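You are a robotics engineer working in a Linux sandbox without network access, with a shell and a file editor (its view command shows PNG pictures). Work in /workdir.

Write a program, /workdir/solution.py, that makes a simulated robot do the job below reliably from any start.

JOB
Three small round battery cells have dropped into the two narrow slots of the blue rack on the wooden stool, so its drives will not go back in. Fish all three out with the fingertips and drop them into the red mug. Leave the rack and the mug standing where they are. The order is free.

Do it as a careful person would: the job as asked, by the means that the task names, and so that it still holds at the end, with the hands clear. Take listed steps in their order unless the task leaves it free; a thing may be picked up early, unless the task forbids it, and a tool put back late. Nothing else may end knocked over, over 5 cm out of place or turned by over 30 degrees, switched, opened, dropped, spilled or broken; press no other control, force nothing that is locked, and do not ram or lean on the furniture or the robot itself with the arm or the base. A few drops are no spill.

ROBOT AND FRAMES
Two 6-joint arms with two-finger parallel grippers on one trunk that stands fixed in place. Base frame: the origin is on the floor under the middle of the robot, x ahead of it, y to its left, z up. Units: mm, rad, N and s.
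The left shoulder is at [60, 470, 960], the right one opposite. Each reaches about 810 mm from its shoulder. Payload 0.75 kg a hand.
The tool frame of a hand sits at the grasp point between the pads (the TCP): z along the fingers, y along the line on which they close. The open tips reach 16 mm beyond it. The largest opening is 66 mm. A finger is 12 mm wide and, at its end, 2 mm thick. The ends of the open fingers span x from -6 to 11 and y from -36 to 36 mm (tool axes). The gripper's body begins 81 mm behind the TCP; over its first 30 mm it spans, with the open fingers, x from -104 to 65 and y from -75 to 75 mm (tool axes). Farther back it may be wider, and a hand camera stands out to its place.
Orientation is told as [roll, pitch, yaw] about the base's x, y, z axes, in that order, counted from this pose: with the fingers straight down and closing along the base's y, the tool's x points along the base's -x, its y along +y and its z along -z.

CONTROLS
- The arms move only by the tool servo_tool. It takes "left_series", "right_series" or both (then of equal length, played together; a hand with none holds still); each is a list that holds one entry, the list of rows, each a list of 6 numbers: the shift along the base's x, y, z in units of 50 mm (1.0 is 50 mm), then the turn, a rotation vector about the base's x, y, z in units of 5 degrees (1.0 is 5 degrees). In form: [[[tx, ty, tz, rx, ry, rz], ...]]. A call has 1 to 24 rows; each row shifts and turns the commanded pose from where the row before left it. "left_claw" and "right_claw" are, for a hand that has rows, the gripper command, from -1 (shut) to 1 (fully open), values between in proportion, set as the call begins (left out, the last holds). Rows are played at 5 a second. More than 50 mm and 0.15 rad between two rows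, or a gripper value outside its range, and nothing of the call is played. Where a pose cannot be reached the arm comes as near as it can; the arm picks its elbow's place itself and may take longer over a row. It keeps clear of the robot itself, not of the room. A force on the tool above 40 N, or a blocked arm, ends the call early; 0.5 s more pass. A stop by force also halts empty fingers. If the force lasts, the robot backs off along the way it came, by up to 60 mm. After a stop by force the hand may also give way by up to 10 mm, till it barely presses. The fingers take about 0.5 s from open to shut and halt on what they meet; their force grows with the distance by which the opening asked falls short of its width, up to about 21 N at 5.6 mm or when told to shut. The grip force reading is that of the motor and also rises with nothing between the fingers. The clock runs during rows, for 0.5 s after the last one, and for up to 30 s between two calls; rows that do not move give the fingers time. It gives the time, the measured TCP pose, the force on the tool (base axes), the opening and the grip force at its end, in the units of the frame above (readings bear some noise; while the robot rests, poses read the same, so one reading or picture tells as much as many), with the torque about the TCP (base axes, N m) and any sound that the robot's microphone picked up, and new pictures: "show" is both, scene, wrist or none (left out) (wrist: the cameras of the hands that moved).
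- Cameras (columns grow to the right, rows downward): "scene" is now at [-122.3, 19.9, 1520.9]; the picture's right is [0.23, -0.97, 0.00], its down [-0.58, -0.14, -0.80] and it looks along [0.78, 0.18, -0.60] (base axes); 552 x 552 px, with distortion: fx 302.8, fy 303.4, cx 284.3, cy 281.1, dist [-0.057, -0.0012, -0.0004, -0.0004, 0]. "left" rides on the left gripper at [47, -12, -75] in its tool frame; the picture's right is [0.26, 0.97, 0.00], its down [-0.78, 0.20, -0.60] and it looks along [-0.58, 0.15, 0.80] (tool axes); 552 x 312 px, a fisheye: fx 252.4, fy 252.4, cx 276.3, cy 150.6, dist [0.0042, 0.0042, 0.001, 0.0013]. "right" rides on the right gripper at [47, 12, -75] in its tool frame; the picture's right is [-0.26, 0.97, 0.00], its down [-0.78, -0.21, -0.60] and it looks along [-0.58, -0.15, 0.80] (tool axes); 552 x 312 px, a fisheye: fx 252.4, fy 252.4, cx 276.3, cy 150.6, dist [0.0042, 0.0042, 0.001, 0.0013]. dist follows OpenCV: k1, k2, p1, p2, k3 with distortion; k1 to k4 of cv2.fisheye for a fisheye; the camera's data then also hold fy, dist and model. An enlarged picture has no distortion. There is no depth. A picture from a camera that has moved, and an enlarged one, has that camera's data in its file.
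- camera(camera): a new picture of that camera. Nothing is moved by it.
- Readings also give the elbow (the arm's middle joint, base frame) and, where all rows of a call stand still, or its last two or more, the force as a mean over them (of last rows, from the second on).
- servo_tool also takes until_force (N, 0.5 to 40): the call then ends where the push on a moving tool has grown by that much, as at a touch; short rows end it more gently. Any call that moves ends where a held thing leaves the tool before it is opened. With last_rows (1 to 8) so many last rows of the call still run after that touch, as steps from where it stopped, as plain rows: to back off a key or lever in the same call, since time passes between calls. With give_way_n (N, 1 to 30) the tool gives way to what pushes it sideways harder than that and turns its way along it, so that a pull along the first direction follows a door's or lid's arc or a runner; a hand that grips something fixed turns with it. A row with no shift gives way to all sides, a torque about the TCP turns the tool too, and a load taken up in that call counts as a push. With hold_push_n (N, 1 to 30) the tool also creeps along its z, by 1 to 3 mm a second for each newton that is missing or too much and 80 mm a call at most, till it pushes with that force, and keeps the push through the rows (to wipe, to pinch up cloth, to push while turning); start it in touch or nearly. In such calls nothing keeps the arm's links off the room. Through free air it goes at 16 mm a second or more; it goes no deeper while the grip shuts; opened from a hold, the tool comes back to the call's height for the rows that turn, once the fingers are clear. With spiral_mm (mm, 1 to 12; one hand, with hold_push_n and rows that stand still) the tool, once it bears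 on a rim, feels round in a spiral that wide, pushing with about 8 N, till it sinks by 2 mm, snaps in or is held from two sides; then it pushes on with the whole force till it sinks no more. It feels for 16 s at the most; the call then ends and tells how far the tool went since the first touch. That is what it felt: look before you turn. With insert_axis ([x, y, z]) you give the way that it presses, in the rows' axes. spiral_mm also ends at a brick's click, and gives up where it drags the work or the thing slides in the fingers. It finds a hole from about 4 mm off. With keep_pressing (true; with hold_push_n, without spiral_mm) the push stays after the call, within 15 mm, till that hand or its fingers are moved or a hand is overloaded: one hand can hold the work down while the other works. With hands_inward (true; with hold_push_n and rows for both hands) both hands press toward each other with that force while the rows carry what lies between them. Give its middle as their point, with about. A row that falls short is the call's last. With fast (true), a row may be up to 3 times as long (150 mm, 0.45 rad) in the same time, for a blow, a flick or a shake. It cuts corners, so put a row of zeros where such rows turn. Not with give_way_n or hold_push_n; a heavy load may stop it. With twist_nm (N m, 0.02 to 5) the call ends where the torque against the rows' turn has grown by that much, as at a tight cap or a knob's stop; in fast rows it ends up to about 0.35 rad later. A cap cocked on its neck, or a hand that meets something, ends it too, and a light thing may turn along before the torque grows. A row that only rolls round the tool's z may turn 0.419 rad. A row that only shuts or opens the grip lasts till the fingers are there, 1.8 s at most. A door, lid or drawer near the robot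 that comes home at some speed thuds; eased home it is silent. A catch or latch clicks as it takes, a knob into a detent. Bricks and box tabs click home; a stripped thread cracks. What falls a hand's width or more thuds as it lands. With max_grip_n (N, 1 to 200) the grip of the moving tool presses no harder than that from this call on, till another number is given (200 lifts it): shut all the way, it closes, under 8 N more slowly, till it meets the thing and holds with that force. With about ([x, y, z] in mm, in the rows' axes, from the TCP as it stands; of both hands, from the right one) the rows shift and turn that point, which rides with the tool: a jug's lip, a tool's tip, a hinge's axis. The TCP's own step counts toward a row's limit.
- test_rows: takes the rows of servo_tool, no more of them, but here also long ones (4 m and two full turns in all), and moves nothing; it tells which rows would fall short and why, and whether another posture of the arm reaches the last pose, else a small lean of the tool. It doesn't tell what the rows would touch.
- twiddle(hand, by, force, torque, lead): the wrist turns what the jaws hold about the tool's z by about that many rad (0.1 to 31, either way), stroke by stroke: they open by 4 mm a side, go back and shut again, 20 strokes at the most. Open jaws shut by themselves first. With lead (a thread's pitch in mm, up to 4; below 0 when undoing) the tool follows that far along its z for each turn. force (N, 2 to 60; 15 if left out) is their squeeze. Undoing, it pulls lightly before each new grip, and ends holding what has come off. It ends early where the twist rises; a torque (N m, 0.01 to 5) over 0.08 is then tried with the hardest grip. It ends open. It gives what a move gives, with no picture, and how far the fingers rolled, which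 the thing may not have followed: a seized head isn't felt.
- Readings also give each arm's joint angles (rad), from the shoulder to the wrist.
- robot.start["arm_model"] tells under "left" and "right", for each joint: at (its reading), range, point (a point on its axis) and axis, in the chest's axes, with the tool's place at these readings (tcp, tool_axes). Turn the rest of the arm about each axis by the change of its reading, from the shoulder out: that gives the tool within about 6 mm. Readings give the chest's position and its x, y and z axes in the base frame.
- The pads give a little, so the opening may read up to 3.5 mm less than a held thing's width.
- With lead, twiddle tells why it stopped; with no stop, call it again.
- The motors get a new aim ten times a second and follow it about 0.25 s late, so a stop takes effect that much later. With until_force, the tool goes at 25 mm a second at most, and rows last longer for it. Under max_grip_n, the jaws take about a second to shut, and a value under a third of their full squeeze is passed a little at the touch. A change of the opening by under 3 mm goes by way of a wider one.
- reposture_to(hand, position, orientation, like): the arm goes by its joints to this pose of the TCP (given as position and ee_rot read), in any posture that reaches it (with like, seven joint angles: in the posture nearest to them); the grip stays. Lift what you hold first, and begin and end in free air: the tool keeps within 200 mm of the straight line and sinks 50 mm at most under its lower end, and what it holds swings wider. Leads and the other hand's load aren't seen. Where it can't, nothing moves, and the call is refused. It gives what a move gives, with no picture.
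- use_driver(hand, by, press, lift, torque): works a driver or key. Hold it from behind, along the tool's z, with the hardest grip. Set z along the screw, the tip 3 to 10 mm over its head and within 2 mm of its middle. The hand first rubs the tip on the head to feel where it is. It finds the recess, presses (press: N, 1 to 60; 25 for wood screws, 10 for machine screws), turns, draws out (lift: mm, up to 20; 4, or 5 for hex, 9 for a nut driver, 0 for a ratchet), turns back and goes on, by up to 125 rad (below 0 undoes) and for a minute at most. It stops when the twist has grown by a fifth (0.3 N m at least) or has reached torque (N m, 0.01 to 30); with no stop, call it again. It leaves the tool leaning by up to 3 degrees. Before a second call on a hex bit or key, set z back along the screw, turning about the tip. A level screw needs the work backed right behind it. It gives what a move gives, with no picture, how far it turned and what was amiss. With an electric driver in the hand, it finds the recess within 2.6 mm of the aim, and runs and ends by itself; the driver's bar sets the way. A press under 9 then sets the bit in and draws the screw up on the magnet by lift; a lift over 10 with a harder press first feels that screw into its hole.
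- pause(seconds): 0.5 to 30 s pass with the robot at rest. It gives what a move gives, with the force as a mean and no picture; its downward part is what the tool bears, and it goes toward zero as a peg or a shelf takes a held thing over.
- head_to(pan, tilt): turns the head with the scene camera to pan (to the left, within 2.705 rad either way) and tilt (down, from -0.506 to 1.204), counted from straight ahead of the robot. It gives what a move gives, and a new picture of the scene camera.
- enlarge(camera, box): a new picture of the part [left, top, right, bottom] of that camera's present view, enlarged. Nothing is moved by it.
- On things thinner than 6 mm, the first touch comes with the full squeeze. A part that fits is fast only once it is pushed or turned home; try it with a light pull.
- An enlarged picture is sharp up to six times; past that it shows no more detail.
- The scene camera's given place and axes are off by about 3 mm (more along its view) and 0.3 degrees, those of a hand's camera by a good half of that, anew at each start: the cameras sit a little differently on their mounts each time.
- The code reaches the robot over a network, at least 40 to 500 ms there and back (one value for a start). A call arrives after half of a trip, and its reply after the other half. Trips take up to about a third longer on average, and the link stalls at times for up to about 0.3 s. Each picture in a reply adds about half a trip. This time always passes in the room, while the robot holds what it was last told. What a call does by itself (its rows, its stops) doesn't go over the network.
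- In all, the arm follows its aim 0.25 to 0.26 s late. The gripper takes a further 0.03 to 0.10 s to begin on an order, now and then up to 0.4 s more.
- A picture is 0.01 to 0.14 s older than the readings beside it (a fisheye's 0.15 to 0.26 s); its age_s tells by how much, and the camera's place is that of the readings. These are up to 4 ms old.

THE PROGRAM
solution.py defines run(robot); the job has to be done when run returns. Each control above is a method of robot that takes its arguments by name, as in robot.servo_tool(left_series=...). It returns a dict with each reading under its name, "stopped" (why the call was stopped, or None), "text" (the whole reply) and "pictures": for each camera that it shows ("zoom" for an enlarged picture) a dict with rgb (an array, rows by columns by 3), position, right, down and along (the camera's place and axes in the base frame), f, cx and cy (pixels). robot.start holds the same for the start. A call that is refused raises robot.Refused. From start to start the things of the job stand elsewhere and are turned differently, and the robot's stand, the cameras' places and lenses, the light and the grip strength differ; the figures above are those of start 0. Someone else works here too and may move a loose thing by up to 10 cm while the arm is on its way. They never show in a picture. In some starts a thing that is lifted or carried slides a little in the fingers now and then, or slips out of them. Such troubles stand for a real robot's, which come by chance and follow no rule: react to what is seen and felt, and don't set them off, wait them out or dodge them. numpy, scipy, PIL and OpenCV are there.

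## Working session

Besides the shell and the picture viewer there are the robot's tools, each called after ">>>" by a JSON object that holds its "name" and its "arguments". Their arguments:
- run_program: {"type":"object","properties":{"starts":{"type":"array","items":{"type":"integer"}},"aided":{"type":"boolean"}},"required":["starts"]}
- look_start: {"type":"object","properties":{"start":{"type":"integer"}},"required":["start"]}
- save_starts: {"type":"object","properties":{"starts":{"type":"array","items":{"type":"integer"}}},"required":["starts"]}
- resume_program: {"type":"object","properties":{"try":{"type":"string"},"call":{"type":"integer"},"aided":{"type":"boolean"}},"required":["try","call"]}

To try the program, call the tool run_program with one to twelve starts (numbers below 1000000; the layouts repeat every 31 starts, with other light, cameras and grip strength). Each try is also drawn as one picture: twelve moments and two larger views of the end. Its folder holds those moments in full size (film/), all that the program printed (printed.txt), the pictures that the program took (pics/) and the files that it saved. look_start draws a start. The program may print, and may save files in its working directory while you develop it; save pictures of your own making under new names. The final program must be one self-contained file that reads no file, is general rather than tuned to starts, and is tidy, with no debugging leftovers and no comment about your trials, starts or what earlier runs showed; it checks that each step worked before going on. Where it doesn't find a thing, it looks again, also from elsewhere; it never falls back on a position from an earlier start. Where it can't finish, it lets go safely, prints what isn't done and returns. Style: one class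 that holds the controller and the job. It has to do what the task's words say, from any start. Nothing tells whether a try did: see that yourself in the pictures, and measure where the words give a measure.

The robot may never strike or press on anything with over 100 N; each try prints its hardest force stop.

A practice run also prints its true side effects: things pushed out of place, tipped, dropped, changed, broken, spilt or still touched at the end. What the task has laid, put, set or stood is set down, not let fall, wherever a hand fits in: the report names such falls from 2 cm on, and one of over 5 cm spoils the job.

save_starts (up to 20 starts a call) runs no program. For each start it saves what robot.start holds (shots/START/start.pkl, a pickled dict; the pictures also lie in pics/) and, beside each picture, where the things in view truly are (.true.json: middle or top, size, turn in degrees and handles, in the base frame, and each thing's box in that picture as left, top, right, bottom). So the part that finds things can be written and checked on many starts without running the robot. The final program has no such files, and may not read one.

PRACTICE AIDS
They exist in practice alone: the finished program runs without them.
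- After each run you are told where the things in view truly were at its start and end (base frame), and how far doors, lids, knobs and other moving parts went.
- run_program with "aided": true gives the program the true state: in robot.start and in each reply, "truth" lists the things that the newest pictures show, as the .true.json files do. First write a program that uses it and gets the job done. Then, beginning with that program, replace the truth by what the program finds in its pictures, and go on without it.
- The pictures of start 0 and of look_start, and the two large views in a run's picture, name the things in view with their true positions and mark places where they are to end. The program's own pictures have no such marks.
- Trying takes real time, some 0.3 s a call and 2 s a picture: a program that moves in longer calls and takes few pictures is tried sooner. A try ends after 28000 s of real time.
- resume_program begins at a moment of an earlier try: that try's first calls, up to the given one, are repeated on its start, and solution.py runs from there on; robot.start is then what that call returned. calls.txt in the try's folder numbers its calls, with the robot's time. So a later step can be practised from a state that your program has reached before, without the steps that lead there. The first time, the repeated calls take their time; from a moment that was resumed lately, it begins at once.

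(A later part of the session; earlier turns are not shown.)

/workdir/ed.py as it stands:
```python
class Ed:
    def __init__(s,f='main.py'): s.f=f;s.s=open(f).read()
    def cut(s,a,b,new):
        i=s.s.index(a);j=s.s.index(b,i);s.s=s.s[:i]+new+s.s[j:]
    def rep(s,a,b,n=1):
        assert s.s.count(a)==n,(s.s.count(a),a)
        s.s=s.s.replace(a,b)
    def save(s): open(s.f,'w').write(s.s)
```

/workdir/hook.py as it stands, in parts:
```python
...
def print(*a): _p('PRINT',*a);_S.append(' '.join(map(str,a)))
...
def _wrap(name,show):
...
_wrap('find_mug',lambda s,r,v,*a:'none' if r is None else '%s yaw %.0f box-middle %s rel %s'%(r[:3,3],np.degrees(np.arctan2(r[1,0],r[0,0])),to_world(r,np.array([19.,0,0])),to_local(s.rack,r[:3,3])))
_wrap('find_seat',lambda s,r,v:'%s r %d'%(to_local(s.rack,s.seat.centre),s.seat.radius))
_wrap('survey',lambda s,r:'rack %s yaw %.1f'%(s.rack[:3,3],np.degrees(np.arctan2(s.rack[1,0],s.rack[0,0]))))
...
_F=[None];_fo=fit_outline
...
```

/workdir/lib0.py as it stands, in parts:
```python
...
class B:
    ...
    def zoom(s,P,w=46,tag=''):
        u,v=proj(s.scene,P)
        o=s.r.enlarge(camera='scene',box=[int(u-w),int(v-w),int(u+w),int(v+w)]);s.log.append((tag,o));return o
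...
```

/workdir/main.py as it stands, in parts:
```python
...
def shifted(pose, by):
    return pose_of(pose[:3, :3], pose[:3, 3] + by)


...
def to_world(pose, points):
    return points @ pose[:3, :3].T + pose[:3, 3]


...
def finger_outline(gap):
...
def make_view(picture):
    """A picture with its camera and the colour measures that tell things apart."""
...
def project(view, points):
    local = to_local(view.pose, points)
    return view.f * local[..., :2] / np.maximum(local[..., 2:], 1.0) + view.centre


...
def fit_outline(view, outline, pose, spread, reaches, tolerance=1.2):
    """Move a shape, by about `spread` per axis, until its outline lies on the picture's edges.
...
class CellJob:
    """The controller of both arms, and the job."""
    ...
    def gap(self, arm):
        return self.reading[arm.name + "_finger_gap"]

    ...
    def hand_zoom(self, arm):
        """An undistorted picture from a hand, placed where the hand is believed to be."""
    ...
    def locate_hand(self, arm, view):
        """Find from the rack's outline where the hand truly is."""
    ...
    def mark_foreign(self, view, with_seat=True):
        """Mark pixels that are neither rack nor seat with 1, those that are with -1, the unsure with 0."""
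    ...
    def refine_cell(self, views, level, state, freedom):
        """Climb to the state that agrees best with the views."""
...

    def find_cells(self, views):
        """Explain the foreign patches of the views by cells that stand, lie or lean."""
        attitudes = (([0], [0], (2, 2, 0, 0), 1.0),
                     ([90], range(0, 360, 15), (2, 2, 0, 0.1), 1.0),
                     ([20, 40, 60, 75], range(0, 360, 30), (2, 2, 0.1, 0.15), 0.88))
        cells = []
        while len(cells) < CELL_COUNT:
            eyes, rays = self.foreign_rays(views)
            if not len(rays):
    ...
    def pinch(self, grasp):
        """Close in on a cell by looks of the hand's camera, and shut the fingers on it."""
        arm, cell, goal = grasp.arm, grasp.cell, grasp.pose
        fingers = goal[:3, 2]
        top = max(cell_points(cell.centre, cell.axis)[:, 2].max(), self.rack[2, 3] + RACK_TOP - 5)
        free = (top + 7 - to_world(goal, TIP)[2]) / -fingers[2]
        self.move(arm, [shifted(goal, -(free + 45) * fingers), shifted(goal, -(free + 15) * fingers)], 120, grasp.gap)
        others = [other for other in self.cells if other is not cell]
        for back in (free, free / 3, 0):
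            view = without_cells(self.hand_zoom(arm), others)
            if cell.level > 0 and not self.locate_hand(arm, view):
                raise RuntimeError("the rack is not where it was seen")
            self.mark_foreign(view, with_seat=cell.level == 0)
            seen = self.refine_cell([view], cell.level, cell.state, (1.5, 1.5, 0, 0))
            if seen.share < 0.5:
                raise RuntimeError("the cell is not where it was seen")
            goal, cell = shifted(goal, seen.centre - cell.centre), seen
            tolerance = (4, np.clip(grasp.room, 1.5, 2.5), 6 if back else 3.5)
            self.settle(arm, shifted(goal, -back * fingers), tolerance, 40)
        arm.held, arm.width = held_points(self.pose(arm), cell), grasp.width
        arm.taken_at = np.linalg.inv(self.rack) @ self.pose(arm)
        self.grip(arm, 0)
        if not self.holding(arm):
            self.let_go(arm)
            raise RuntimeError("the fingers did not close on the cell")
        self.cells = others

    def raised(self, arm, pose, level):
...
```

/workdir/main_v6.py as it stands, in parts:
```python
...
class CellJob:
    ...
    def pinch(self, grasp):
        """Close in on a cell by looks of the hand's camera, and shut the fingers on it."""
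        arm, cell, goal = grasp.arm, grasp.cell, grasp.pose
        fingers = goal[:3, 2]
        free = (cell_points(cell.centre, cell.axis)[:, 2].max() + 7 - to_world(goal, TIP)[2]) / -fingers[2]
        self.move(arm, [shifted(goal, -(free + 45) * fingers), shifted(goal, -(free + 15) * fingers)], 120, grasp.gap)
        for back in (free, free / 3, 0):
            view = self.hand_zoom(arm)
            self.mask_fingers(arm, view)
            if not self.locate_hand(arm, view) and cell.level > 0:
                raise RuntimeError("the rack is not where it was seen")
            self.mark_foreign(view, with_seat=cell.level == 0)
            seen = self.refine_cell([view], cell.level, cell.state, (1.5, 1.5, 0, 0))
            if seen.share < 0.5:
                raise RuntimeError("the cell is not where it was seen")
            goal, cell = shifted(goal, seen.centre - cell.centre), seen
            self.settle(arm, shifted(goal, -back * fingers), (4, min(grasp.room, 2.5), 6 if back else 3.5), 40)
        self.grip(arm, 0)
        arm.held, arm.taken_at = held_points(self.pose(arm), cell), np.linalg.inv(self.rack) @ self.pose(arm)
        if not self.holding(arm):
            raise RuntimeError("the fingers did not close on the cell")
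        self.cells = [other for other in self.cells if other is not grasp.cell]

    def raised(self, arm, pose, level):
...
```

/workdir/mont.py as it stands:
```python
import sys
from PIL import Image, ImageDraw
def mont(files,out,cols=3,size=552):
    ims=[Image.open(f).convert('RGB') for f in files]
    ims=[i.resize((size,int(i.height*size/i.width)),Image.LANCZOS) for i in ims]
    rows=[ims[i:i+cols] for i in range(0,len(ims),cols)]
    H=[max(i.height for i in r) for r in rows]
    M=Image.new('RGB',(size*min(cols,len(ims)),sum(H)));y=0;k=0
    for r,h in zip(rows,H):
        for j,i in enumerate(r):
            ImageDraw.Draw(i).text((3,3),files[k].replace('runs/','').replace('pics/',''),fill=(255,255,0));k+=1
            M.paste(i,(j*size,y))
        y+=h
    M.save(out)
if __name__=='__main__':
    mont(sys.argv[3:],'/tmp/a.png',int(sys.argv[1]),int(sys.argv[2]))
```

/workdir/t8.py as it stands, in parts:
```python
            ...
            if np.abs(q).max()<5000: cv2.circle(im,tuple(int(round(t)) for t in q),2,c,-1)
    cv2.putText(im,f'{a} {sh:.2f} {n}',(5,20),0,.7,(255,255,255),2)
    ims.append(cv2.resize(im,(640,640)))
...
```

```bash
cd /workdir && for s in 56 57 60 64 65 69; do echo "== $s"; grep -E 'SLIP|find_cells|grip 0|PRINT' runs/019_start$s/log.txt | grep -v 'Setback: slip' | sed 's/ sup[0-9]*//g; s/find_cells//; s/ax\[0.0, 0.0, 1.0\] //g; s/(.*s)//' | cut -c7-190; done; grep -B14 'does not come' runs/019_start60/log.txt | cut -c1-190
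```

```text
== 56
 #8]  [-0.1 30.  52. ] ax[-0.0, 1.0, 0.0] lv45 sh1.00 | [-30.7  29.9  30.5] lv6 sh0.96 | [30.2 31.  30.5] lv6 sh0.99 
 #16] grip 0 gap 12.5 force 33.0 
 #20] SLIP at [-26.7  27.2 174.4]
 #26]  [ 0.2 30.1 52. ] ax[-0.0, 1.0, 0.0] lv45 sh1.00 | [-30.3  33.7  30.5] lv6 sh0.96 | [30.4 31.5 30.5] lv6 sh0.98 
 #34] grip 0 gap 12.5 force 32.6 
 #47]  [ 0.1 30.1 52. ] ax[-0.0, 1.0, 0.0] lv45 sh1.00 | [30.6 31.2 30.5] lv6 sh0.99 
 #55] grip 0 gap 10.9 force 32.9 
 #59] SLIP at [ 19.9  79.  129.4]
 #65]  [30.6 31.6 30.5] lv6 sh0.98 | [-32.   96.1   7. ] ax[-0.65, 0.76, 0.0] lv0 sh0.99 
 #73] grip 0 gap 12.5 force 32.8 
 #86]  [-32.   96.1   7. ] ax[-0.65, 0.76, 0.0] lv0 sh0.99 
 #91]  [-32.2  96.    7. ] ax[-0.65, 0.76, 0.0] lv0 sh0.99 
 #99] grip 0 gap 12.5 force 32.5 
 #100] SLIP at [-44.6  92.6  84. ]
 #106]  [-28.8  97.4   7. ] ax[-0.66, 0.75, 0.0] lv0 sh0.99 
 #111]  [-28.8  97.4   7. ] ax[-0.66, 0.75, 0.0] lv0 sh0.99 
 #119] grip 0 gap 12.5 force 32.6 
 #132]   
== 57
 #8]  [ 0.1 30.1 52. ] ax[0.0, 1.0, 0.0] lv45 sh1.00 | [-30.6  30.5  30.5] lv6 sh0.97 | [30.3 31.1 30.5] lv6 sh0.98 
 #16] grip 0 gap 12.7 force 26.2 
 #17] SLIP at [-18.3  28.7 142.2]
 #23]  [ 0.2 30.  52. ] ax[-0.0, -1.0, 0.0] lv45 sh1.00 | [-29.7  31.6  30.5] lv6 sh0.97 | [30.6 30.9 30.5] lv6 sh0.98 
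 #31] grip 0 gap 12.6 force 26.1 
 #44]  [ 0.1 29.9 52. ] ax[-0.0, -1.0, 0.0] lv45 sh1.00 | [-29.4  31.7  30.5] lv6 sh0.96 
 #52] grip 0 gap 11.0 force 25.9 
 #56] SLIP at [  2.9  67.2 120.7]
 #62]  [-29.5  31.8  30.5] lv6 sh0.96 | [127.3  78.4   7. ] ax[-0.16, -0.99, 0.0] lv0 sh0.99 
 #70] grip 0 gap 12.8 force 25.8 
 #83]  [127.4  78.3   7. ] ax[-0.16, -0.99, 0.0] lv0 sh0.99 
 #91] grip 0 gap 12.7 force 26.0 
 #92] SLIP at [136.   75.7  93.4]
 #98]  [128.7  79.5   7. ] ax[-0.14, -0.99, 0.0] lv0 sh0.99 
 #107] grip 0 gap 12.7 force 25.3 
 #120]   
== 60
 #8]  [ 0.1 29.9 52. ] ax[0.01, 1.0, 0.0] lv45 sh1.00 | [-30.5  30.6  30.5] lv6 sh0.98 | [30.4 30.9 30.5] lv6 sh0.99 
 #16] grip 0 gap 12.5 force 31.3 
 #16] SLIP at [-27.7  35.4 117.2]
 #22]  [-0.  29.9 52. ] ax[-0.0, 1.0, 0.0] lv45 sh1.00 | [-30.   31.1  30.5] lv6 sh0.98 | [30.3 30.9 30.5] lv6 sh0.99 
 #30] grip 0 gap 12.5 force 31.0 
 #43]  [ 0.  29.9 52. ] ax[-0.0, 1.0, 0.0] lv45 sh1.00 | [30.4 31.1 30.5] lv6 sh0.99 
 #51] grip 0 gap 10.1 force 30.9 
 #55] SLIP at [  0.2  59.1 135.2]
 #61]  [30.5 31.1 30.5] lv6 sh0.98 | [33.2 94.5  7. ] ax[0.98, 0.21, 0.0] lv0 sh0.99 
 #71] PRINT Setback: the right hand does not come to rest at its goal.
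 #80]  [30.6 31.2 30.5] lv6 sh0.98 | [33.4 89.7  7. ] ax[0.97, 0.23, 0.0] lv0 sh0.99 
 #88] grip 0 gap 12.5 force 30.7 
 #91] PRINT Setback: the rack is not seen in its place.
 #109]   
 #114]   
 #116] PRINT Not done: only 2 of 3 cells are known to be in the mug.
== 64
 #8]  [ 0.3 30.1 52. ] ax[0.0, 1.0, 0.0] lv45 sh1.00 | [-30.6  30.3  30.5] lv6 sh0.98 | [30.5 31.2 30.5] lv6 sh0.99 
 #16] grip 0 gap 12.8 force 33.1 
 #16] SLIP at [-33.8  32.3  99.7]
 #22]  [ 0.3 30.1 52. ] ax[0.0, 1.0, 0.0] lv45 sh1.00 | [-31.7  30.8  30.5] lv6 sh0.99 | [30.7 31.3 30.5] lv6 sh0.99 
 #30] grip 0 gap 12.4 force 33.1 
 #43]  [ 0.1 30.1 52. ] ax[0.0, 1.0, 0.0] lv45 sh1.00 | [30.7 30.7 30.5] lv6 sh1.00 
 #51] grip 0 gap 10.8 force 33.0 
 #55] SLIP at [-11.2  78.5 124.6]
 #61]  [30.4 31.1 30.5] lv6 sh1.00 | [ 5.8 99.9  7. ] ax[0.78, 0.62, 0.0] lv0 sh1.00 
 #70] grip 0 gap 12.4 force 32.8 
 #83]  [ 5.8 99.9  7. ] ax[-0.78, -0.62, 0.0] lv0 sh1.00 
 #88]  [ 5.9 99.8  7. ] ax[-0.78, -0.63, 0.0] lv0 sh1.00 
 #90] PRINT Not done: only 2 of 3 cells are known to be in the mug.
== 65
 #8]  [ 0.1 30.1 52. ] ax[-0.01, -1.0, 0.0] lv45 sh1.00 | [-30.6  30.5  30.5] lv6 sh0.98 | [30.6 31.5 30.5] lv6 sh0.98 
 #16] grip 0 gap 12.7 force 33.1 
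 #17] SLIP at [-29.9  25.5 173.1]
 #23]  [17.1 30.3 52. ] ax[0.04, -1.0, 0.0] lv45 sh1.00 | [ 5.3 37.4 13. ] ax[-1.0, -0.07, 0.0] lv6 sh0.98 | [32.4 31.  30.5] lv6 sh0.89 
 #32] grip 0 gap 12.7 force 33.1 
 #45]  [16.8 30.5 52. ] ax[0.05, -1.0, 0.0] lv45 sh1.00 | [-10.4  28.5  13. ] ax[-0.97, 0.26, 0.0] lv6 sh0.94 
 #53] grip 0 gap 8.6 force 33.1 
 #57] SLIP at [  5.6  69.  130.4]
 #63]  [-10.4  28.5  13. ] ax[-0.97, 0.26, 0.0] lv6 sh0.96 | [58.4 89.9  7. ] ax[-0.21, 0.98, 0.0] lv0 sh1.00 
 #69] PRINT Setback: the cell is not where it was seen.
 #74]  [58.3 90.   7. ] ax[-0.2, 0.98, 0.0] lv0 sh1.00 | [-10.1  28.3  13. ] ax[-0.96, 0.27, 0.0] lv6 sh0.95 
 #82] grip 0 gap 12.5 force 33.2 
 #95]  [-10.3  28.5  13. ] ax[-0.96, 0.27, 0.0] lv6 sh0.94 
 #103] grip 0 gap 49.1 force 32.8 
 #104] SLIP at [-7.1 24.2 89.9]
 #119]   
== 69
 #8]  [-0.1 29.7 52. ] ax[-0.0, -1.0, 0.0] lv45 sh1.00 | [-30.5  30.4  30.5] lv6 sh0.97 | [30.3 31.1 30.5] lv6 sh0.98 
 #16] grip 0 gap 12.7 force 27.6 
 #17] SLIP at [-23.8  28.2 155.4]
 #23]  [ 0.1 29.9 52. ] ax[-0.0, -1.0, 0.0] lv45 sh1.00 | [-29.4  30.1  30.5] lv6 sh0.96 | [30.6 31.4 30.5] lv6 sh0.98 
 #31] grip 0 gap 12.7 force 27.5 
 #44]  [-0.1 29.6 52. ] ax[0.0, 1.0, 0.0] lv45 sh1.00 | [-29.3  30.3  30.5] lv6 sh0.98 
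 #52] grip 0 gap 10.8 force 27.2 
 #53] SLIP at [  3.6  32.8 112.2]
 #59]  [-2.3 31.  52. ] ax[-0.02, -1.0, 0.0] lv45 sh1.00 | [-29.4  30.3  30.5] lv6 sh0.97 
 #67] grip 0 gap 12.5 force 27.3 
 #80]  [-29.5  29.9  30.5] lv6 sh0.98 
 #88] grip 0 gap 12.7 force 27.0 
 #89] SLIP at [-25.   30.8 127.8]
 #95]  [-30.8  31.5  30.5] lv6 sh0.97 
 #103] grip 0 gap 12.7 force 27.1 
 #116]   
[ 92.6 #61] plan_grasp left none 
[ 97.9 #62] move r tips [28.5 18.8 74.1] lean 15 err [2.4 0.9 1.8] q [0.6, 0.87, 0.99, 0.04, 1.02, -0.07] F 21 gap 21.8 
[ 97.9 #63] locate_hand True share 1.00 n 59 tips [29.7 19.6 73.8] bias [  3.  -5.   5. -17.  -2. -34.] [-4.5 -0.7 -5.2] 
[ 97.9 #63] refine_cell [29.7 30.6 30.5] ax[0.0, 0.0, 1.0] lv6 sup339 sh0.99 
[ 99.4 #64] move r tips [29.3 23.9 61.2] lean 16 err [ 0.4 -0.1  0.7] q [0.6, 0.9, 0.98, 0.04, 0.99, -0.07] F 22 gap 21.8 
[ 99.4 #65] locate_hand True share 0.96 n 48 tips [29.5 23.2 60.7] bias [  2.  -4.   7. -17.  -2. -33.] [-4.7 -0.6 -5.1] 
[ 99.4 #65] refine_cell [31.4 39.8 30.5] ax[0.0, 0.0, 1.0] lv6 sup374 sh0.95 
[101.3 #66] move r tips [31.9 38.9 43.6] lean 16 err [-0.3 -0.5 -1.1] q [0.6, 0.99, 0.86, 0.04, 1.01, -0.07] F 28 gap 21.8 
[101.3 #67] locate_hand True share 0.94 n 30 tips [31.4 39.3 44.1] bias [  2.  -5.   7. -17.  -1. -32.] [-4.6  0.1 -4.7] 
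[101.3 #67] refine_cell [32.  39.8 30.5] ax[0.0, 0.0, 1.0] lv6 sup375 sh0.85 
[102.7 #68] move r tips [32.  44.7 43.9] lean 17 err [-5.8  0.4 -9.9] q [0.6, 1.01, 0.83, 0.04, 1.01, -0.07] F 27 gap 22.2 
[104.3 #69] move r tips [32.  45.6 43.9] lean 17 err [-6.7  0.5 -9.6] q [0.6, 1.01, 0.82, 0.05, 1.01, -0.08] F 27 gap 22.2 
[106.1 #70] move r tips [31.5 40.9 26.4] lean 15 err [2.6 0.6 5.8] q [0.6, 1.04, 0.82, 0.05, 1.01, -0.08] F 6 gap 21.8 
[108.4 #71] move r tips [32.  38.9 24.7] lean 15 err [ 5.  -0.1  6.9] q [0.6, 1.04, 0.83, 0.05, 1.01, -0.08] F 13 gap 21.8 
[108.4 #71] PRINT Setback: the right hand does not come to rest at its goal.
```

```bash
cd /workdir && python3 - <<'E'
import re,glob,numpy as np
np.set_printoptions(precision=1,suppress=True)
R={'refine_cell':[],'find_cells':[]}
for f in glob.glob('runs/01[346]_*/log.txt'):
    for l in open(f):
        for k in R:
            if k in l:
                for m in re.finditer(r'\[([-\d. ]+)\] ax\[[^\]]*\] lv(\d+) sup(\S+) sh(\S+)',l):
                    c=np.array(m[1].split(),float);t=np.array([30*np.round(c[0]/30),30])
                    R[k].append([*(c[:2]-t),int(m[2]),float(m[3]),float(m[4])])
for k,A in R.items():
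    A=np.array(A)
    for lv in(6,45):
        B=A[A[:,2]==lv];print(k,lv,len(B),'x',np.percentile(B[:,0],[0,5,50,95,100]),'y',np.percentile(B[:,1],[0,5,50,95,100]),'sup',B[:,3].min(),'share',B[:,4].min())
E
awk -F'#' '{split($2,a,"]"); if ((a[1]>=63 && a[1]<=69)||(a[1]>=95&&a[1]<=115)) print}' runs/019_start65/log.txt | cut -c1-170
```

```text
refine_cell 6 180 x [-1.  -0.7 -0.3  0.   0.1] y [-1.4 -0.9  0.3  1.8  3.1] sup 220.0 share 0.77
refine_cell 45 90 x [-0.5 -0.4 -0.1  0.2  0.4] y [-0.7 -0.6 -0.1  0.2  0.2] sup 378.0 share 0.93
find_cells 6 124 x [-0.9 -0.8  0.2  0.7  1.2] y [-0.2  0.   0.8  1.4  1.6] sup 634.0 share 0.95
find_cells 45 60 x [-0.2 -0.1  0.1  0.2  0.3] y [-0.6 -0.5 -0.1  0.2  0.3] sup 1224.0 share 0.99
[121.6 #63] locate_hand True share 0.96 n 133 tips [ -6.7 -43.9 193.8] bias [ 11. -14.  10. -18.  -1. -34.] [ 7.   3.5 -2.8] 
[121.6 #63] find_cells [-10.4  28.5  13. ] ax[-0.97, 0.26, 0.0] lv6 sup427 sh0.96 | [58.4 89.9  7. ] ax[-0.21, 0.98, 0.0] lv0 sup413 sh1.00 (0.8s)
[121.6 #63] plan_grasp right none (0.8s)
[121.6 #63] plan_grasp right tips [ 55.3 102.9   4.4] lean 28 z [-0.22, 0.41, -0.88] y [-0.97, -0.21, 0.15] gap 28 room 2.7 score 2.3 (0.9s)
[121.6 #63] plan_grasp left none (0.6s)
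[121.6 #63] plan_grasp left none 
[128.6 #64] move r tips [71.3 74.7 60.6] lean 28 err [ 1.9 -1.6 -1.6] q [0.42, 0.91, 1.03, 0.47, 0.92, -0.72] F 22 gap 28.1 
[128.6 #65] refine_cell [56.4 91.6  7. ] ax[-0.21, 0.98, 0.0] lv0 sup158 sh0.58 
[131.0 #66] move r tips [64.  84.4 47.6] lean 28 err [-0.1  0.1 -0.7] q [0.44, 0.96, 0.98, 0.47, 0.92, -0.7] F 23 gap 28.1 
[131.0 #67] refine_cell [56.8 92.3  7. ] ax[-0.21, 0.98, 0.0] lv0 sup178 sh0.72 
[133.8 #68] move r tips [58.1 98.1 18.5] lean 28 err [ 0.5 -0.7 -0.3] q [0.46, 1.06, 0.89, 0.46, 0.9, -0.68] F 26 gap 28.1 
[133.8 #69] refine_cell [56.6 92.8  7. ] ax[-0.21, 0.98, 0.0] lv0 sup60 sh0.45 
[133.8 #69] PRINT Setback: the cell is not where it was seen.
[181.0 #95] locate_hand True share 0.94 n 132 tips [ -9.  -46.3 171.2] bias [ 12. -14.  11. -17.  -1. -35.] [ 7.1  3.4 -2.7] 
[181.0 #95] find_cells [-10.3  28.5  13. ] ax[-0.96, 0.27, 0.0] lv6 sup372 sh0.94 
[181.0 #95] plan_grasp right none (0.7s)
[181.0 #95] plan_grasp left none (0.5s)
[181.0 #95] plan_grasp right tips [-10.5  28.7   9. ] lean 4 z [-0.06, 0.04, -1.0] y [-1.0, -0.0, 0.06] gap 55 room 1.1 score 1.2 (3.7s)
[181.0 #95] plan_grasp left none 
[190.0 #96] move r tips [-5.8 26.9 63.3] lean 4 err [-0.5 -1.7 -1.4] q [0.63, 0.88, 0.99, 0.08, 1.24, -0.13] F 7 gap 54.6 
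[190.0 #97] locate_hand True share 1.00 n 67 tips [-6.1 26.4 62.6] bias [ 12. -13.  11. -17.  -1. -34.] [ 6.9  3.2 -2.5] 
[190.0 #97] refine_cell [-10.2  28.1  13. ] ax[-0.96, 0.27, 0.0] lv6 sup472 sh0.97 
[192.3 #98] move r tips [-6.7 26.9 47.7] lean 4 err [-0.2 -1.5 -0.8] q [0.63, 0.91, 0.99, 0.08, 1.21, -0.13] F 6 gap 54.6 
[192.3 #99] locate_hand True share 0.98 n 55 tips [-6.5 26.7 47.4] bias [ 13. -13.  11. -18.  -1. -34.] [ 6.9  3.  -2.6] 
[192.3 #99] refine_cell [-9.9 28.1 13. ] ax[-0.96, 0.27, 0.0] lv6 sup417 sh0.97 
[195.0 #100] move r tips [-8.4 27.9 22.5] lean 4 err [-0.2 -1.  -0.9] q [0.64, 0.95, 1.0, 0.08, 1.16, -0.13] F 6 gap 54.6 
[195.0 #101] locate_hand True share 0.91 n 31 tips [-8.2 27.5 22.8] bias [ 12. -12.  13. -18.   2. -33.] [ 7.6  3.6 -1.7] 
[195.0 #101] refine_cell [-8.6 27.6 13. ] ax[-0.96, 0.27, 0.0] lv6 sup231 sh0.88 
[197.3 #102] move r tips [-8.5 26.9 11.5] lean 4 err [ 0.7 -0.2 -2.6] q [0.64, 0.97, 1.0, 0.08, 1.14, -0.13] F 15 gap 54.6 
[199.0 #103] grip 0 gap 49.1 force 32.8 
[201.1 #104] move r tips [-8.5 28.4 54.6] lean 4 err [-0.3  1.2  2. ] q [0.64, 0.9, 0.99, 0.08, 1.22, -0.12] F 9 gap 49.1 
[201.1 #104] SLIP at [-7.1 24.2 89.9]
[201.1 #105] !! servo_tool slip []
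[204.7 #105] PRINT Setback: slip.
[207.0 #106] move r tips [ -2.6  34.6 181. ] lean 6 err [-10.7  -0.7 -26.7] q [0.63, 0.77, 0.8, 0.08, 1.47, -0.12] F 8 gap 49.1 
[209.7 #107] move r tips [ -52.7 -212.7  347.5] lean 16 err [-12.6  -0.5 -35.2] q [0.72, -0.31, 1.77, 0.01, 1.4, 0.04] F 14 gap 49.1 
[209.7 #108] TRUTH cell [ 302. -261. 1090.] yaw 27.0 tilt 91
[209.7 #108] find_mug [573.8 -50.1 739.5] yaw 120 box-middle [564.3 -33.6 739.5] rel [ -6.  122.9   0. ] 
[209.7 #108] survey rack [ 490.9 -141.1  739.5] yaw -45.1 
[213.3 #109] move r tips [ -4.9 -41.1 196.9] lean 14 err [-13.7  -0.4 -24.7] q [0.64, 0.34, 1.5, 0.01, 1.06, 0.03] F 16 gap 49.1 
[213.3 #110] TRUTH cell [ 455. -172.  938.] yaw 23.0 tilt 90
[213.3 #110] locate_hand True share 0.95 n 120 tips [ -5.7 -40.7 197.4] bias [ 11. -16.  12. -19.  -0. -33.] [ 6.4  4.5 -3.5] 
[213.3 #110] plan_release right tips-mug [ -0.1  -0.  105.4] cell-mug [  0.    0.  107.1] lean 24 risk 1.5 
[216.9 #111] move r tips [ -6.7 120.4 117.5] lean 24 err [3.1 0.4 0.8] q [0.68, 0.91, 0.82, 0.02, 1.0, 0.04] F 30 gap 49.1 
[218.5 #112] move r tips [ -4.5 121.3 105.1] lean 24 err [ 1.5 -1.7 -0.3] q [0.67, 0.93, 0.81, 0.02, 0.99, 0.03] F 22 gap 49.1 
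[218.5 #113] TRUTH cell [570. -60. 844.] yaw 27.0 tilt 93
[218.5 #113] wrist mug fit [-1.2 -0.2  3.3] share 0.70 n 31
[220.8 #114] grip 57.1 gap 57.2 force 0.2 
[223.1 #115] move r tips [ -6.9 102.  157.5] lean 25 err [-0.3 -0.4 -3. ] q [0.67, 0.77, 0.94, 0.02, 1.0, 0.04] F 30 gap 57.2 
```

```bash
cd /workdir && python3 - <<'E'
from ed import Ed
e=Ed()
e.cut('''        others = [other for other in self.cells if other is not cell]''','''            tolerance = (4,''','''        on_seat = cell.level == 0
        for back in (free, free / 3, 0):
            view = self.hand_zoom(arm)
            if not on_seat and not self.locate_hand(arm, view):
                raise RuntimeError("the rack is not where it was seen")
            self.mark_foreign(view, with_seat=on_seat)
            step = 1.5 if on_seat else 0.3
            seen = self.refine_cell([view], cell.level, cell.state, (step, step, 0, 0))
            if seen.share < 0.4:
                raise RuntimeError("the cell is not where it was seen")
            if on_seat:                     # too little of the rack shows, so the cell is the guide
                goal, cell = shifted(goal, seen.centre - cell.centre), seen
''')
e.rep('        self.cells = others\n','        self.cells = [other for other in self.cells if other is not grasp.cell]\n')
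e.save()
e=Ed('hook.py');e.rep("_wrap('find_seat'","_wrap('rack_in_place',lambda s,r,v:'%s n %d'%(r,_F[0][2]))\n_wrap('find_seat'");e.save()
E
awk 'length>120{print FILENAME":"FNR": "length}' main.py; cp main.py main_v10.py; cat main.py hook.py > solution.py; rm -f runs/00*/log.pkl runs/01[0-2]*/log.pkl
```

```text
(no output)
```

>>> {"name": "run_program", "arguments": {"starts": [100,101,102,103,104,105,106,107,108,109,110,111]}}

```text
start 100: the program ran to its end; ended at 106 s after 73 calls; force stops 0; side effects: none; picture: runs/020_start100/film.png
truly, at the start (base frame, mm): rechargeable cell middle [530.0, -78.0, 769.0], turned -45.0 degrees; mug middle [560.0, 49.0, 786.0], turned -39.0 degrees; rechargeable cell middle [488.0, -35.0, 769.0], turned -45.0 degrees; rechargeable cell middle [509.0, -57.0, 791.0], turned -45.0 degrees; disk rack middle [488.0, -78.0, 761.0], turned -45.0 degrees
truly, at the end (base frame, mm): mug middle [560.0, 49.0, 786.0], turned -39.0 degrees; disk rack middle [488.0, -78.0, 761.0], turned -45.0 degrees
 delivered 3

start 101: the program ran to its end; ended at 104 s after 73 calls; force stops 0; side effects: none; picture: runs/020_start101/film.png
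truly, at the start (base frame, mm): rechargeable cell middle [530.0, -78.0, 769.0], turned -45.0 degrees; mug middle [585.0, 52.0, 786.0], turned 20.0 degrees; rechargeable cell middle [488.0, -35.0, 769.0], turned -45.0 degrees; rechargeable cell middle [509.0, -57.0, 791.0], turned -45.0 degrees; disk rack middle [488.0, -78.0, 761.0], turned -45.0 degrees
truly, at the end (base frame, mm): mug middle [585.0, 52.0, 786.0], turned 20.0 degrees; disk rack middle [488.0, -78.0, 761.0], turned -45.0 degrees
 delivered 3

start 102: the program ran to its end; ended at 109 s after 73 calls; force stops 0; side effects: none; picture: runs/020_start102/film.png
truly, at the start (base frame, mm): rechargeable cell middle [530.0, -78.0, 769.0], turned -45.0 degrees; mug middle [565.0, 31.0, 786.0], turned 119.0 degrees; rechargeable cell middle [488.0, -35.0, 769.0], turned -45.0 degrees; rechargeable cell middle [509.0, -57.0, 791.0], turned -45.0 degrees; disk rack middle [488.0, -78.0, 761.0], turned -45.0 degrees
truly, at the end (base frame, mm): mug middle [565.0, 31.0, 786.0], turned 119.0 degrees; disk rack middle [488.0, -78.0, 761.0], turned -45.0 degrees
 delivered 3

start 103: the program ran to its end; ended at 125 s after 73 calls; force stops 0; side effects: none; picture: runs/020_start103/film.png
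truly, at the start (base frame, mm): rechargeable cell middle [530.0, -78.0, 769.0], turned -45.0 degrees; mug middle [611.0, 18.0, 786.0], turned 165.0 degrees; rechargeable cell middle [488.0, -35.0, 769.0], turned -45.0 degrees; rechargeable cell middle [509.0, -57.0, 791.0], turned -45.0 degrees; disk rack middle [488.0, -78.0, 761.0], turned -45.0 degrees
truly, at the end (base frame, mm): mug middle [610.0, 17.0, 786.0], turned 164.0 degrees; disk rack middle [488.0, -78.0, 761.0], turned -45.0 degrees
 delivered 3

start 104: the program ran to its end; ended at 133 s after 73 calls; force stops 0; side effects: none; picture: runs/020_start104/film.png
truly, at the start (base frame, mm): rechargeable cell middle [530.0, -78.0, 769.0], turned -45.0 degrees; mug middle [629.0, 14.0, 786.0], turned -51.0 degrees; rechargeable cell middle [488.0, -35.0, 769.0], turned -45.0 degrees; rechargeable cell middle [509.0, -57.0, 791.0], turned -45.0 degrees; disk rack middle [488.0, -78.0, 761.0], turned -45.0 degrees
truly, at the end (base frame, mm): mug middle [628.0, 14.0, 786.0], turned -50.0 degrees; disk rack middle [488.0, -78.0, 761.0], turned -45.0 degrees
 delivered 3

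start 105: the program ran to its end; ended at 106 s after 73 calls; force stops 0; side effects: none; picture: runs/020_start105/film.png
truly, at the start (base frame, mm): rechargeable cell middle [530.0, -78.0, 769.0], turned -45.0 degrees; mug middle [573.0, 51.0, 786.0], turned -3.0 degrees; rechargeable cell middle [488.0, -35.0, 769.0], turned -45.0 degrees; rechargeable cell middle [509.0, -57.0, 791.0], turned -45.0 degrees; disk rack middle [488.0, -78.0, 761.0], turned -45.0 degrees
truly, at the end (base frame, mm): mug middle [573.0, 51.0, 786.0], turned -3.0 degrees; rechargeable cell middle [576.0, 67.0, 770.0], turned -10.0 degrees; disk rack middle [488.0, -78.0, 761.0], turned -45.0 degrees
 delivered 3

start 106: the program ran to its end; ended at 99 s after 73 calls; force stops 0; side effects: none; picture: runs/020_start106/film.png
truly, at the start (base frame, mm): rechargeable cell middle [530.0, -148.0, 769.0], turned -45.0 degrees; mug middle [607.0, -60.0, 786.0], turned 19.0 degrees; rechargeable cell middle [488.0, -106.0, 769.0], turned -45.0 degrees; rechargeable cell middle [509.0, -128.0, 791.0], turned -45.0 degrees; disk rack middle [488.0, -148.0, 761.0], turned -45.0 degrees
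truly, at the end (base frame, mm): mug middle [607.0, -60.0, 786.0], turned 19.0 degrees; rechargeable cell middle [609.0, -56.0, 771.0], turned -68.0 degrees; rechargeable cell middle [589.0, -75.0, 753.0], turned 50.0 degrees; disk rack middle [488.0, -148.0, 761.0], turned -45.0 degrees
 delivered 3

start 107: the program ran to its end; ended at 108 s after 73 calls; force stops 0; side effects: none; picture: runs/020_start107/film.png
truly, at the start (base frame, mm): rechargeable cell middle [530.0, -78.0, 769.0], turned -45.0 degrees; mug middle [625.0, -3.0, 786.0], turned -43.0 degrees; rechargeable cell middle [488.0, -35.0, 769.0], turned -45.0 degrees; rechargeable cell middle [509.0, -57.0, 791.0], turned -45.0 degrees; disk rack middle [488.0, -78.0, 761.0], turned -45.0 degrees
truly, at the end (base frame, mm): mug middle [625.0, -3.0, 786.0], turned -43.0 degrees; rechargeable cell middle [599.0, 20.0, 753.0], turned 139.0 degrees; rechargeable cell middle [626.0, 2.0, 753.0], turned 155.0 degrees; disk rack middle [488.0, -78.0, 761.0], turned -45.0 degrees
 delivered 3

start 108: the program ran to its end; ended at 107 s after 73 calls; force stops 0; side effects: none; picture: runs/020_start108/film.png
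truly, at the start (base frame, mm): rechargeable cell middle [566.0, -113.0, 769.0], turned -45.0 degrees; mug middle [593.0, 15.0, 786.0], turned 50.0 degrees; rechargeable cell middle [523.0, -71.0, 769.0], turned -45.0 degrees; rechargeable cell middle [544.0, -92.0, 791.0], turned -45.0 degrees; disk rack middle [523.0, -113.0, 761.0], turned -45.0 degrees
truly, at the end (base frame, mm): mug middle [593.0, 15.0, 786.0], turned 50.0 degrees; disk rack middle [523.0, -113.0, 761.0], turned -45.0 degrees
 delivered 3

start 109: the program ran to its end; ended at 120 s after 73 calls; force stops 0; side effects: none; picture: runs/020_start109/film.png
truly, at the start (base frame, mm): rechargeable cell middle [530.0, -78.0, 769.0], turned -45.0 degrees; mug middle [631.0, -35.0, 786.0], turned 142.0 degrees; rechargeable cell middle [488.0, -35.0, 769.0], turned -45.0 degrees; rechargeable cell middle [509.0, -57.0, 791.0], turned -45.0 degrees; disk rack middle [488.0, -78.0, 761.0], turned -45.0 degrees
truly, at the end (base frame, mm): mug middle [631.0, -35.0, 786.0], turned 142.0 degrees; disk rack middle [488.0, -78.0, 761.0], turned -45.0 degrees
 delivered 3

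start 110: the program ran to its end; ended at 112 s after 73 calls; force stops 0; side effects: none; picture: runs/020_start110/film.png
truly, at the start (base frame, mm): rechargeable cell middle [530.0, -78.0, 769.0], turned -45.0 degrees; mug middle [586.0, 42.0, 786.0], turned -140.0 degrees; rechargeable cell middle [488.0, -35.0, 769.0], turned -45.0 degrees; rechargeable cell middle [509.0, -57.0, 791.0], turned -45.0 degrees; disk rack middle [488.0, -78.0, 761.0], turned -45.0 degrees
truly, at the end (base frame, mm): mug middle [586.0, 42.0, 786.0], turned -140.0 degrees; rechargeable cell middle [611.0, 43.0, 753.0], turned 139.0 degrees; rechargeable cell middle [592.0, 68.0, 753.0], turned -64.0 degrees; disk rack middle [488.0, -78.0, 761.0], turned -45.0 degrees
 delivered 3

start 111: the program ran to its end; ended at 100 s after 73 calls; force stops 0; side effects: none; picture: runs/020_start111/film.png
truly, at the start (base frame, mm): rechargeable cell middle [566.0, -113.0, 769.0], turned -45.0 degrees; mug middle [599.0, 19.0, 786.0], turned -14.0 degrees; rechargeable cell middle [523.0, -71.0, 769.0], turned -45.0 degrees; rechargeable cell middle [544.0, -92.0, 791.0], turned -45.0 degrees; disk rack middle [523.0, -113.0, 761.0], turned -45.0 degrees
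truly, at the end (base frame, mm): mug middle [599.0, 19.0, 786.0], turned -14.0 degrees; disk rack middle [523.0, -113.0, 761.0], turned -45.0 degrees
 delivered 3
```

```bash
cd /workdir && head -30 runs/020_start100/calls.txt | cut -c1-140; ls runs/020_start100/pics | head -60 | tr '\n' ' '; grep -h rack_in_place runs/020_*/log.txt | awk '{print $NF=="" ? $(NF-1) : $NF}' | sort -n | head -8 | tr '\n' ' '; echo; grep -h calibrate runs/0[12]*/log.txt | sed 's/.*share//' | awk '{print $1}' | sort -n | head -12 | tr '\n' ' '; echo; grep -h 'wrist mug' runs/020*/log.txt | cut -c12- | tr '\n' ';'
```

```text
1 1.4 s reposture_to
2 2.9 s reposture_to
3 4.0 s head_to
4 4.2 s enlarge
5 4.6 s enlarge
6 4.9 s enlarge
7 7.4 s servo_tool
8 7.5 s enlarge
9 19.2 s servo_tool
10 19.3 s enlarge
11 20.7 s servo_tool
12 20.9 s enlarge
13 22.4 s servo_tool
14 22.6 s enlarge
15 24.0 s servo_tool
16 25.4 s servo_tool
17 27.4 s servo_tool
18 28.8 s servo_tool
19 28.9 s enlarge
20 29.2 s enlarge
21 31.6 s servo_tool
22 33.3 s servo_tool
23 33.4 s enlarge
24 34.9 s servo_tool
25 37.2 s servo_tool
26 39.8 s servo_tool
27 40.0 s enlarge
28 42.5 s servo_tool
29 42.6 s enlarge
30 50.8 s servo_tool
000_left.json 000_left.png 000_right.json 000_right.png 000_scene.json 000_scene.png 003_scene.json 003_scene.png 004_zoom.json 004_zoom.png 005_zoom.json 005_zoom.png 006_zoom.json 006_zoom.png 008_zoom.json 008_zoom.png 011_zoom.json 011_zoom.png 013_zoom.json 013_zoom.png 015_zoom.json 015_zoom.png 021_zoom.json 021_zoom.png 022_zoom.json 022_zoom.png 026_zoom.json 026_zoom.png 031_zoom.json 031_zoom.png 034_zoom.json 034_zoom.png 037_zoom.json 037_zoom.png 039_zoom.json 039_zoom.png 041_zoom.json 041_zoom.png 047_zoom.json 047_zoom.png 048_zoom.json 048_zoom.png 052_zoom.json 052_zoom.png 057_zoom.json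 057_zoom.png 060_zoom.json 060_zoom.png 062_zoom.json 062_zoom.png 065_zoom.json 065_zoom.png 067_zoom.json 067_zoom.png 073_zoom.json 073_zoom.png 074_zoom.json 074_zoom.png 078_zoom.json 078_zoom.png 142 142 143 143 143 143 144 144 
0.25 0.53 0.55 0.57 0.60 0.60 0.62 0.63 0.67 0.67 0.67 0.68 
 wrist mug fit [-1.8  0.1  3.6] share 0.81 n 30; wrist mug fit [-2.4 -0.5  3.3] share 0.86 n 25; wrist mug fit [-2.3  1.2  4. ] share 0.86 n 32; wrist mug fit [-2.6  2.   2.9] share 0.97 n 35; wrist mug fit [-3.3  1.1  3.3] share 0.82 n 23; wrist mug fit [-2.7  2.   2.6] share 0.95 n 35; wrist mug fit [-1.8  0.6  2.7] share 0.86 n 36; wrist mug fit [-1.9  1.   2.6] share 0.75 n 24; wrist mug fit [-2.5  1.   3. ] share 0.88 n 35; wrist mug fit [ 1.  -1.9  4.1] share 0.74 n 28; wrist mug fit [-0.3 -0.2  5.2] share 0.73 n 27; wrist mug fit [ 0.2 -1.4  3.5] share 0.74 n 20; wrist mug fit [-2.3  1.8  2.7] share 0.89 n 31; wrist mug fit [-2.8  0.3  3.2] share 0.86 n 24; wrist mug fit [-3.5  2.5  3.9] share 0.85 n 29; wrist mug fit [-0.3 -1.1  1.5] share 0.93 n 37; wrist mug fit [ 0.2 -1.9  2.9] share 0.81 n 26; wrist mug fit [-0.6  0.6  3. ] share 0.90 n 38; wrist mug fit [ 1.2 -0.4  1.9] share 0.70 n 33; wrist mug fit [0.2 0.  2.4] share 0.65 n 30; wrist mug fit [-3.7 -3.7  3. ] share 0.93 n 26; wrist mug fit [-0.4 -0.3  3.1] share 0.86 n 32; wrist mug fit [-0.4 -1.4  2.6] share 0.76 n 22; wrist mug fit [-1.7 -0.5  2.8] share 0.82 n 31; wrist mug fit [-0.8  0.5  2.7] share 0.90 n 37; wrist mug fit [-2.  -0.3  2.7] share 0.89 n 24; wrist mug fit [-1.6  0.6  2.8] share 0.95 n 37; wrist mug fit [-1.7 -2.   2.6] share 0.84 n 31; wrist mug fit [-2.1  0.3  2.5] share 0.80 n 32; wrist mug fit [-1.9 -0.5  3. ] share 0.71 n 20; wrist mug fit [-0.7  0.9  2.2] share 0.93 n 37; wrist mug fit [-1.6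 -0.3  2.8] share 0.83 n 25; wrist mug fit [-3.5  1.5  3.4] share 0.95 n 35; wrist mug fit [ 0.1 -1.   2.3] share 0.97 n 37; wrist mug fit [ 0.7 -2.7  2.1] share 0.84 n 26; wrist mug fit [-1.2 -0.3  2.4] share 0.92 n 36;
```

```bash
cd /workdir && python3 mont.py 9 170 $(for d in runs/020_*; do echo $d/pics/026_zoom.png $d/pics/052_zoom.png $d/pics/078_zoom.png; done); grep calibrate runs/0[12]*/log.txt | awk '{s=$0; sub(/.*share /,"",s); if (s+0<0.68) print}' | cut -c1-140
```

```text
runs/011_start23/log.txt:[ 94.4 #59] calibrate_camera True [ 44.7 -13.3 -74.5] share 0.62 
runs/011_start5/log.txt:[ 91.2 #62] calibrate_camera True [ 46.3  13.6 -74.5] share 0.67 
runs/011_start5/log.txt:[124.2 #84] calibrate_camera True [ 46.3  13.6 -74.5] share 0.67 
runs/012_start16/log.txt:[ 10.1 #8] calibrate_camera False [ 46.8  12.3 -76.7] share 0.53 
runs/013_start32/log.txt:[ 88.7 #55] calibrate_camera False [ 47.9 -12.3 -76.2] share 0.25 
runs/013_start32/log.txt:[ 90.3 #57] calibrate_camera True [ 45.1 -12.7 -79.1] share 0.60 
runs/015_start42/log.txt:[162.1 #88] calibrate_camera True [ 46.7 -12.1 -74.5] share 0.57 
runs/018_start58/log.txt:[127.1 #87] calibrate_camera True [ 47.3 -11.9 -76.5] share 0.60 
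runs/018_start59/log.txt:[155.2 #103] calibrate_camera True [ 46.  -11.4 -76.9] share 0.67 
runs/020_start106/log.txt:[  7.1 #8] calibrate_camera True [ 42.2  14.2 -75.4] share 0.55 
runs/020_start109/log.txt:[  8.9 #8] calibrate_camera True [ 44.   11.2 -74.8] share 0.63 Traceback (most recent call last):
  File "/workdir/mont.py", line 16, in <module>
    mont(sys.argv[3:],'/tmp/a.png',int(sys.argv[1]),int(sys.argv[2]))
    ~~~~^^^^^^^^^^^^^^^^^^^^^^^^^^^^^^^^^^^^^^^^^^^^^^^^^^^^^^^^^^^^^
  File "/workdir/mont.py", line 4, in mont
    ims=[Image.open(f).convert('RGB') for f in files]
         ~~~~~~~~~~^^^
    fp = builtins.open(filename, "rb")
FileNotFoundError: [Errno 2] No such file or directory: 'runs/020_start103/pics/026_zoom.png'
```

View /tmp/a.png

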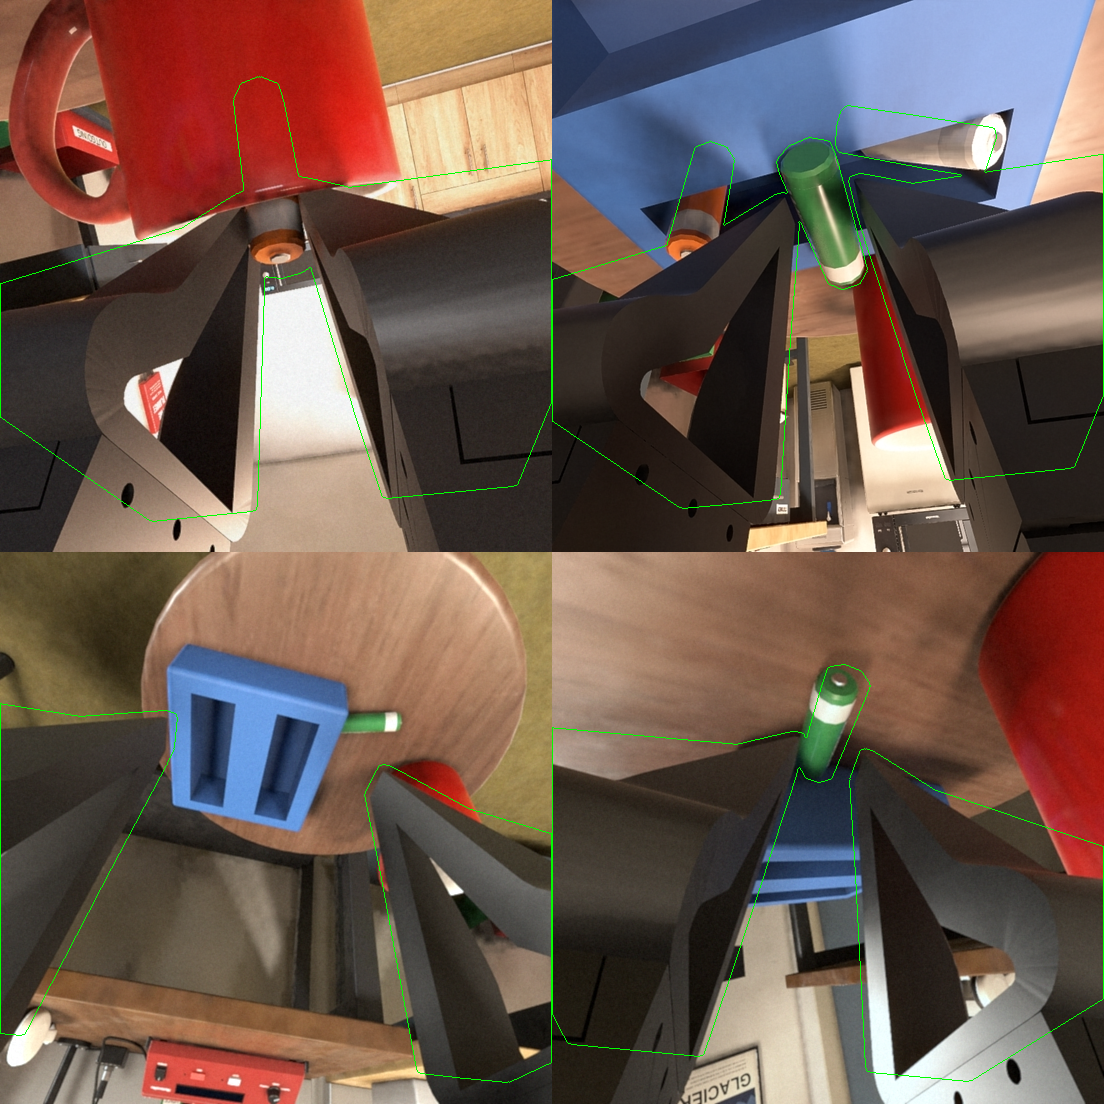

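```bash
cd /workdir && cat > rel.py <<'E'
# montage of the wrist pictures in which the mug fills the view (the releases)
import sys,glob,json,numpy as np
from PIL import Image
from mont import mont
F=[]
for d in sorted(sum((glob.glob(a) for a in sys.argv[1:]),[])):
    S=[]
    for f in sorted(glob.glob(d+'/pics/*zoom.png')):
        a=np.asarray(Image.open(f).convert('RGB'),float)[:230:4,150:400:4];S.append((((a[...,0]-a[...,1:].max(2))/(a.max(2)+10)>.5).mean(),f))
    F+=sorted(f for _,f in sorted(S)[-3:])
mont(F,'/tmp/r.png',9,170)
E
python3 rel.py 'runs/020_*'
cat > t11.py <<'E'
import pickle,sys
exec(open('main.py').read())
np.set_printoptions(precision=1,suppress=True)
ims=[]
for a in sys.argv[1:]:
    r,i=a.split(':');L=pickle.load(open(f'runs/{r}/log.pkl','rb'));i=int(i)
    class R: start=L[0][2]
    j=CellJob(R());n=L[i][1]['camera'];arm=[x for x in j.arms if x.name==n][0];j.reading=L[i-1][2]
    pic=L[i][2]['pictures']['zoom'];v=make_view(pic);v.pose=arm.mount;ol=finger_outline(j.gap(arm))
    seen,sh,_=fit_outline(v,lambda e:ol,np.eye(4),[3,3,3,0,0,0],(18,12,8,4,3))
    im=(255*(pic['rgb']/255.)**.6).astype('u1')
    for q in project(v,to_world(seen,np.array([o[0] for o in ol]))): cv2.circle(im,tuple(int(round(t)) for t in q),1,(0,255,0),-1)
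    cv2.putText(im,f'{a} {sh:.2f}',(5,120),0,.6,(255,255,255),2);ims.append(cv2.resize(im[100:420],None,fx=1.3,fy=1.3))
cv2.imwrite('/tmp/a.png',np.vstack([np.hstack(ims[k:k+2]) for k in range(0,len(ims),2)])[...,::-1])
E
python3 t11.py 020_start106:8 020_start109:8 013_start32:55 013_start32:57 015_start42:88 018_start58:87
```

```text
(no output)
```

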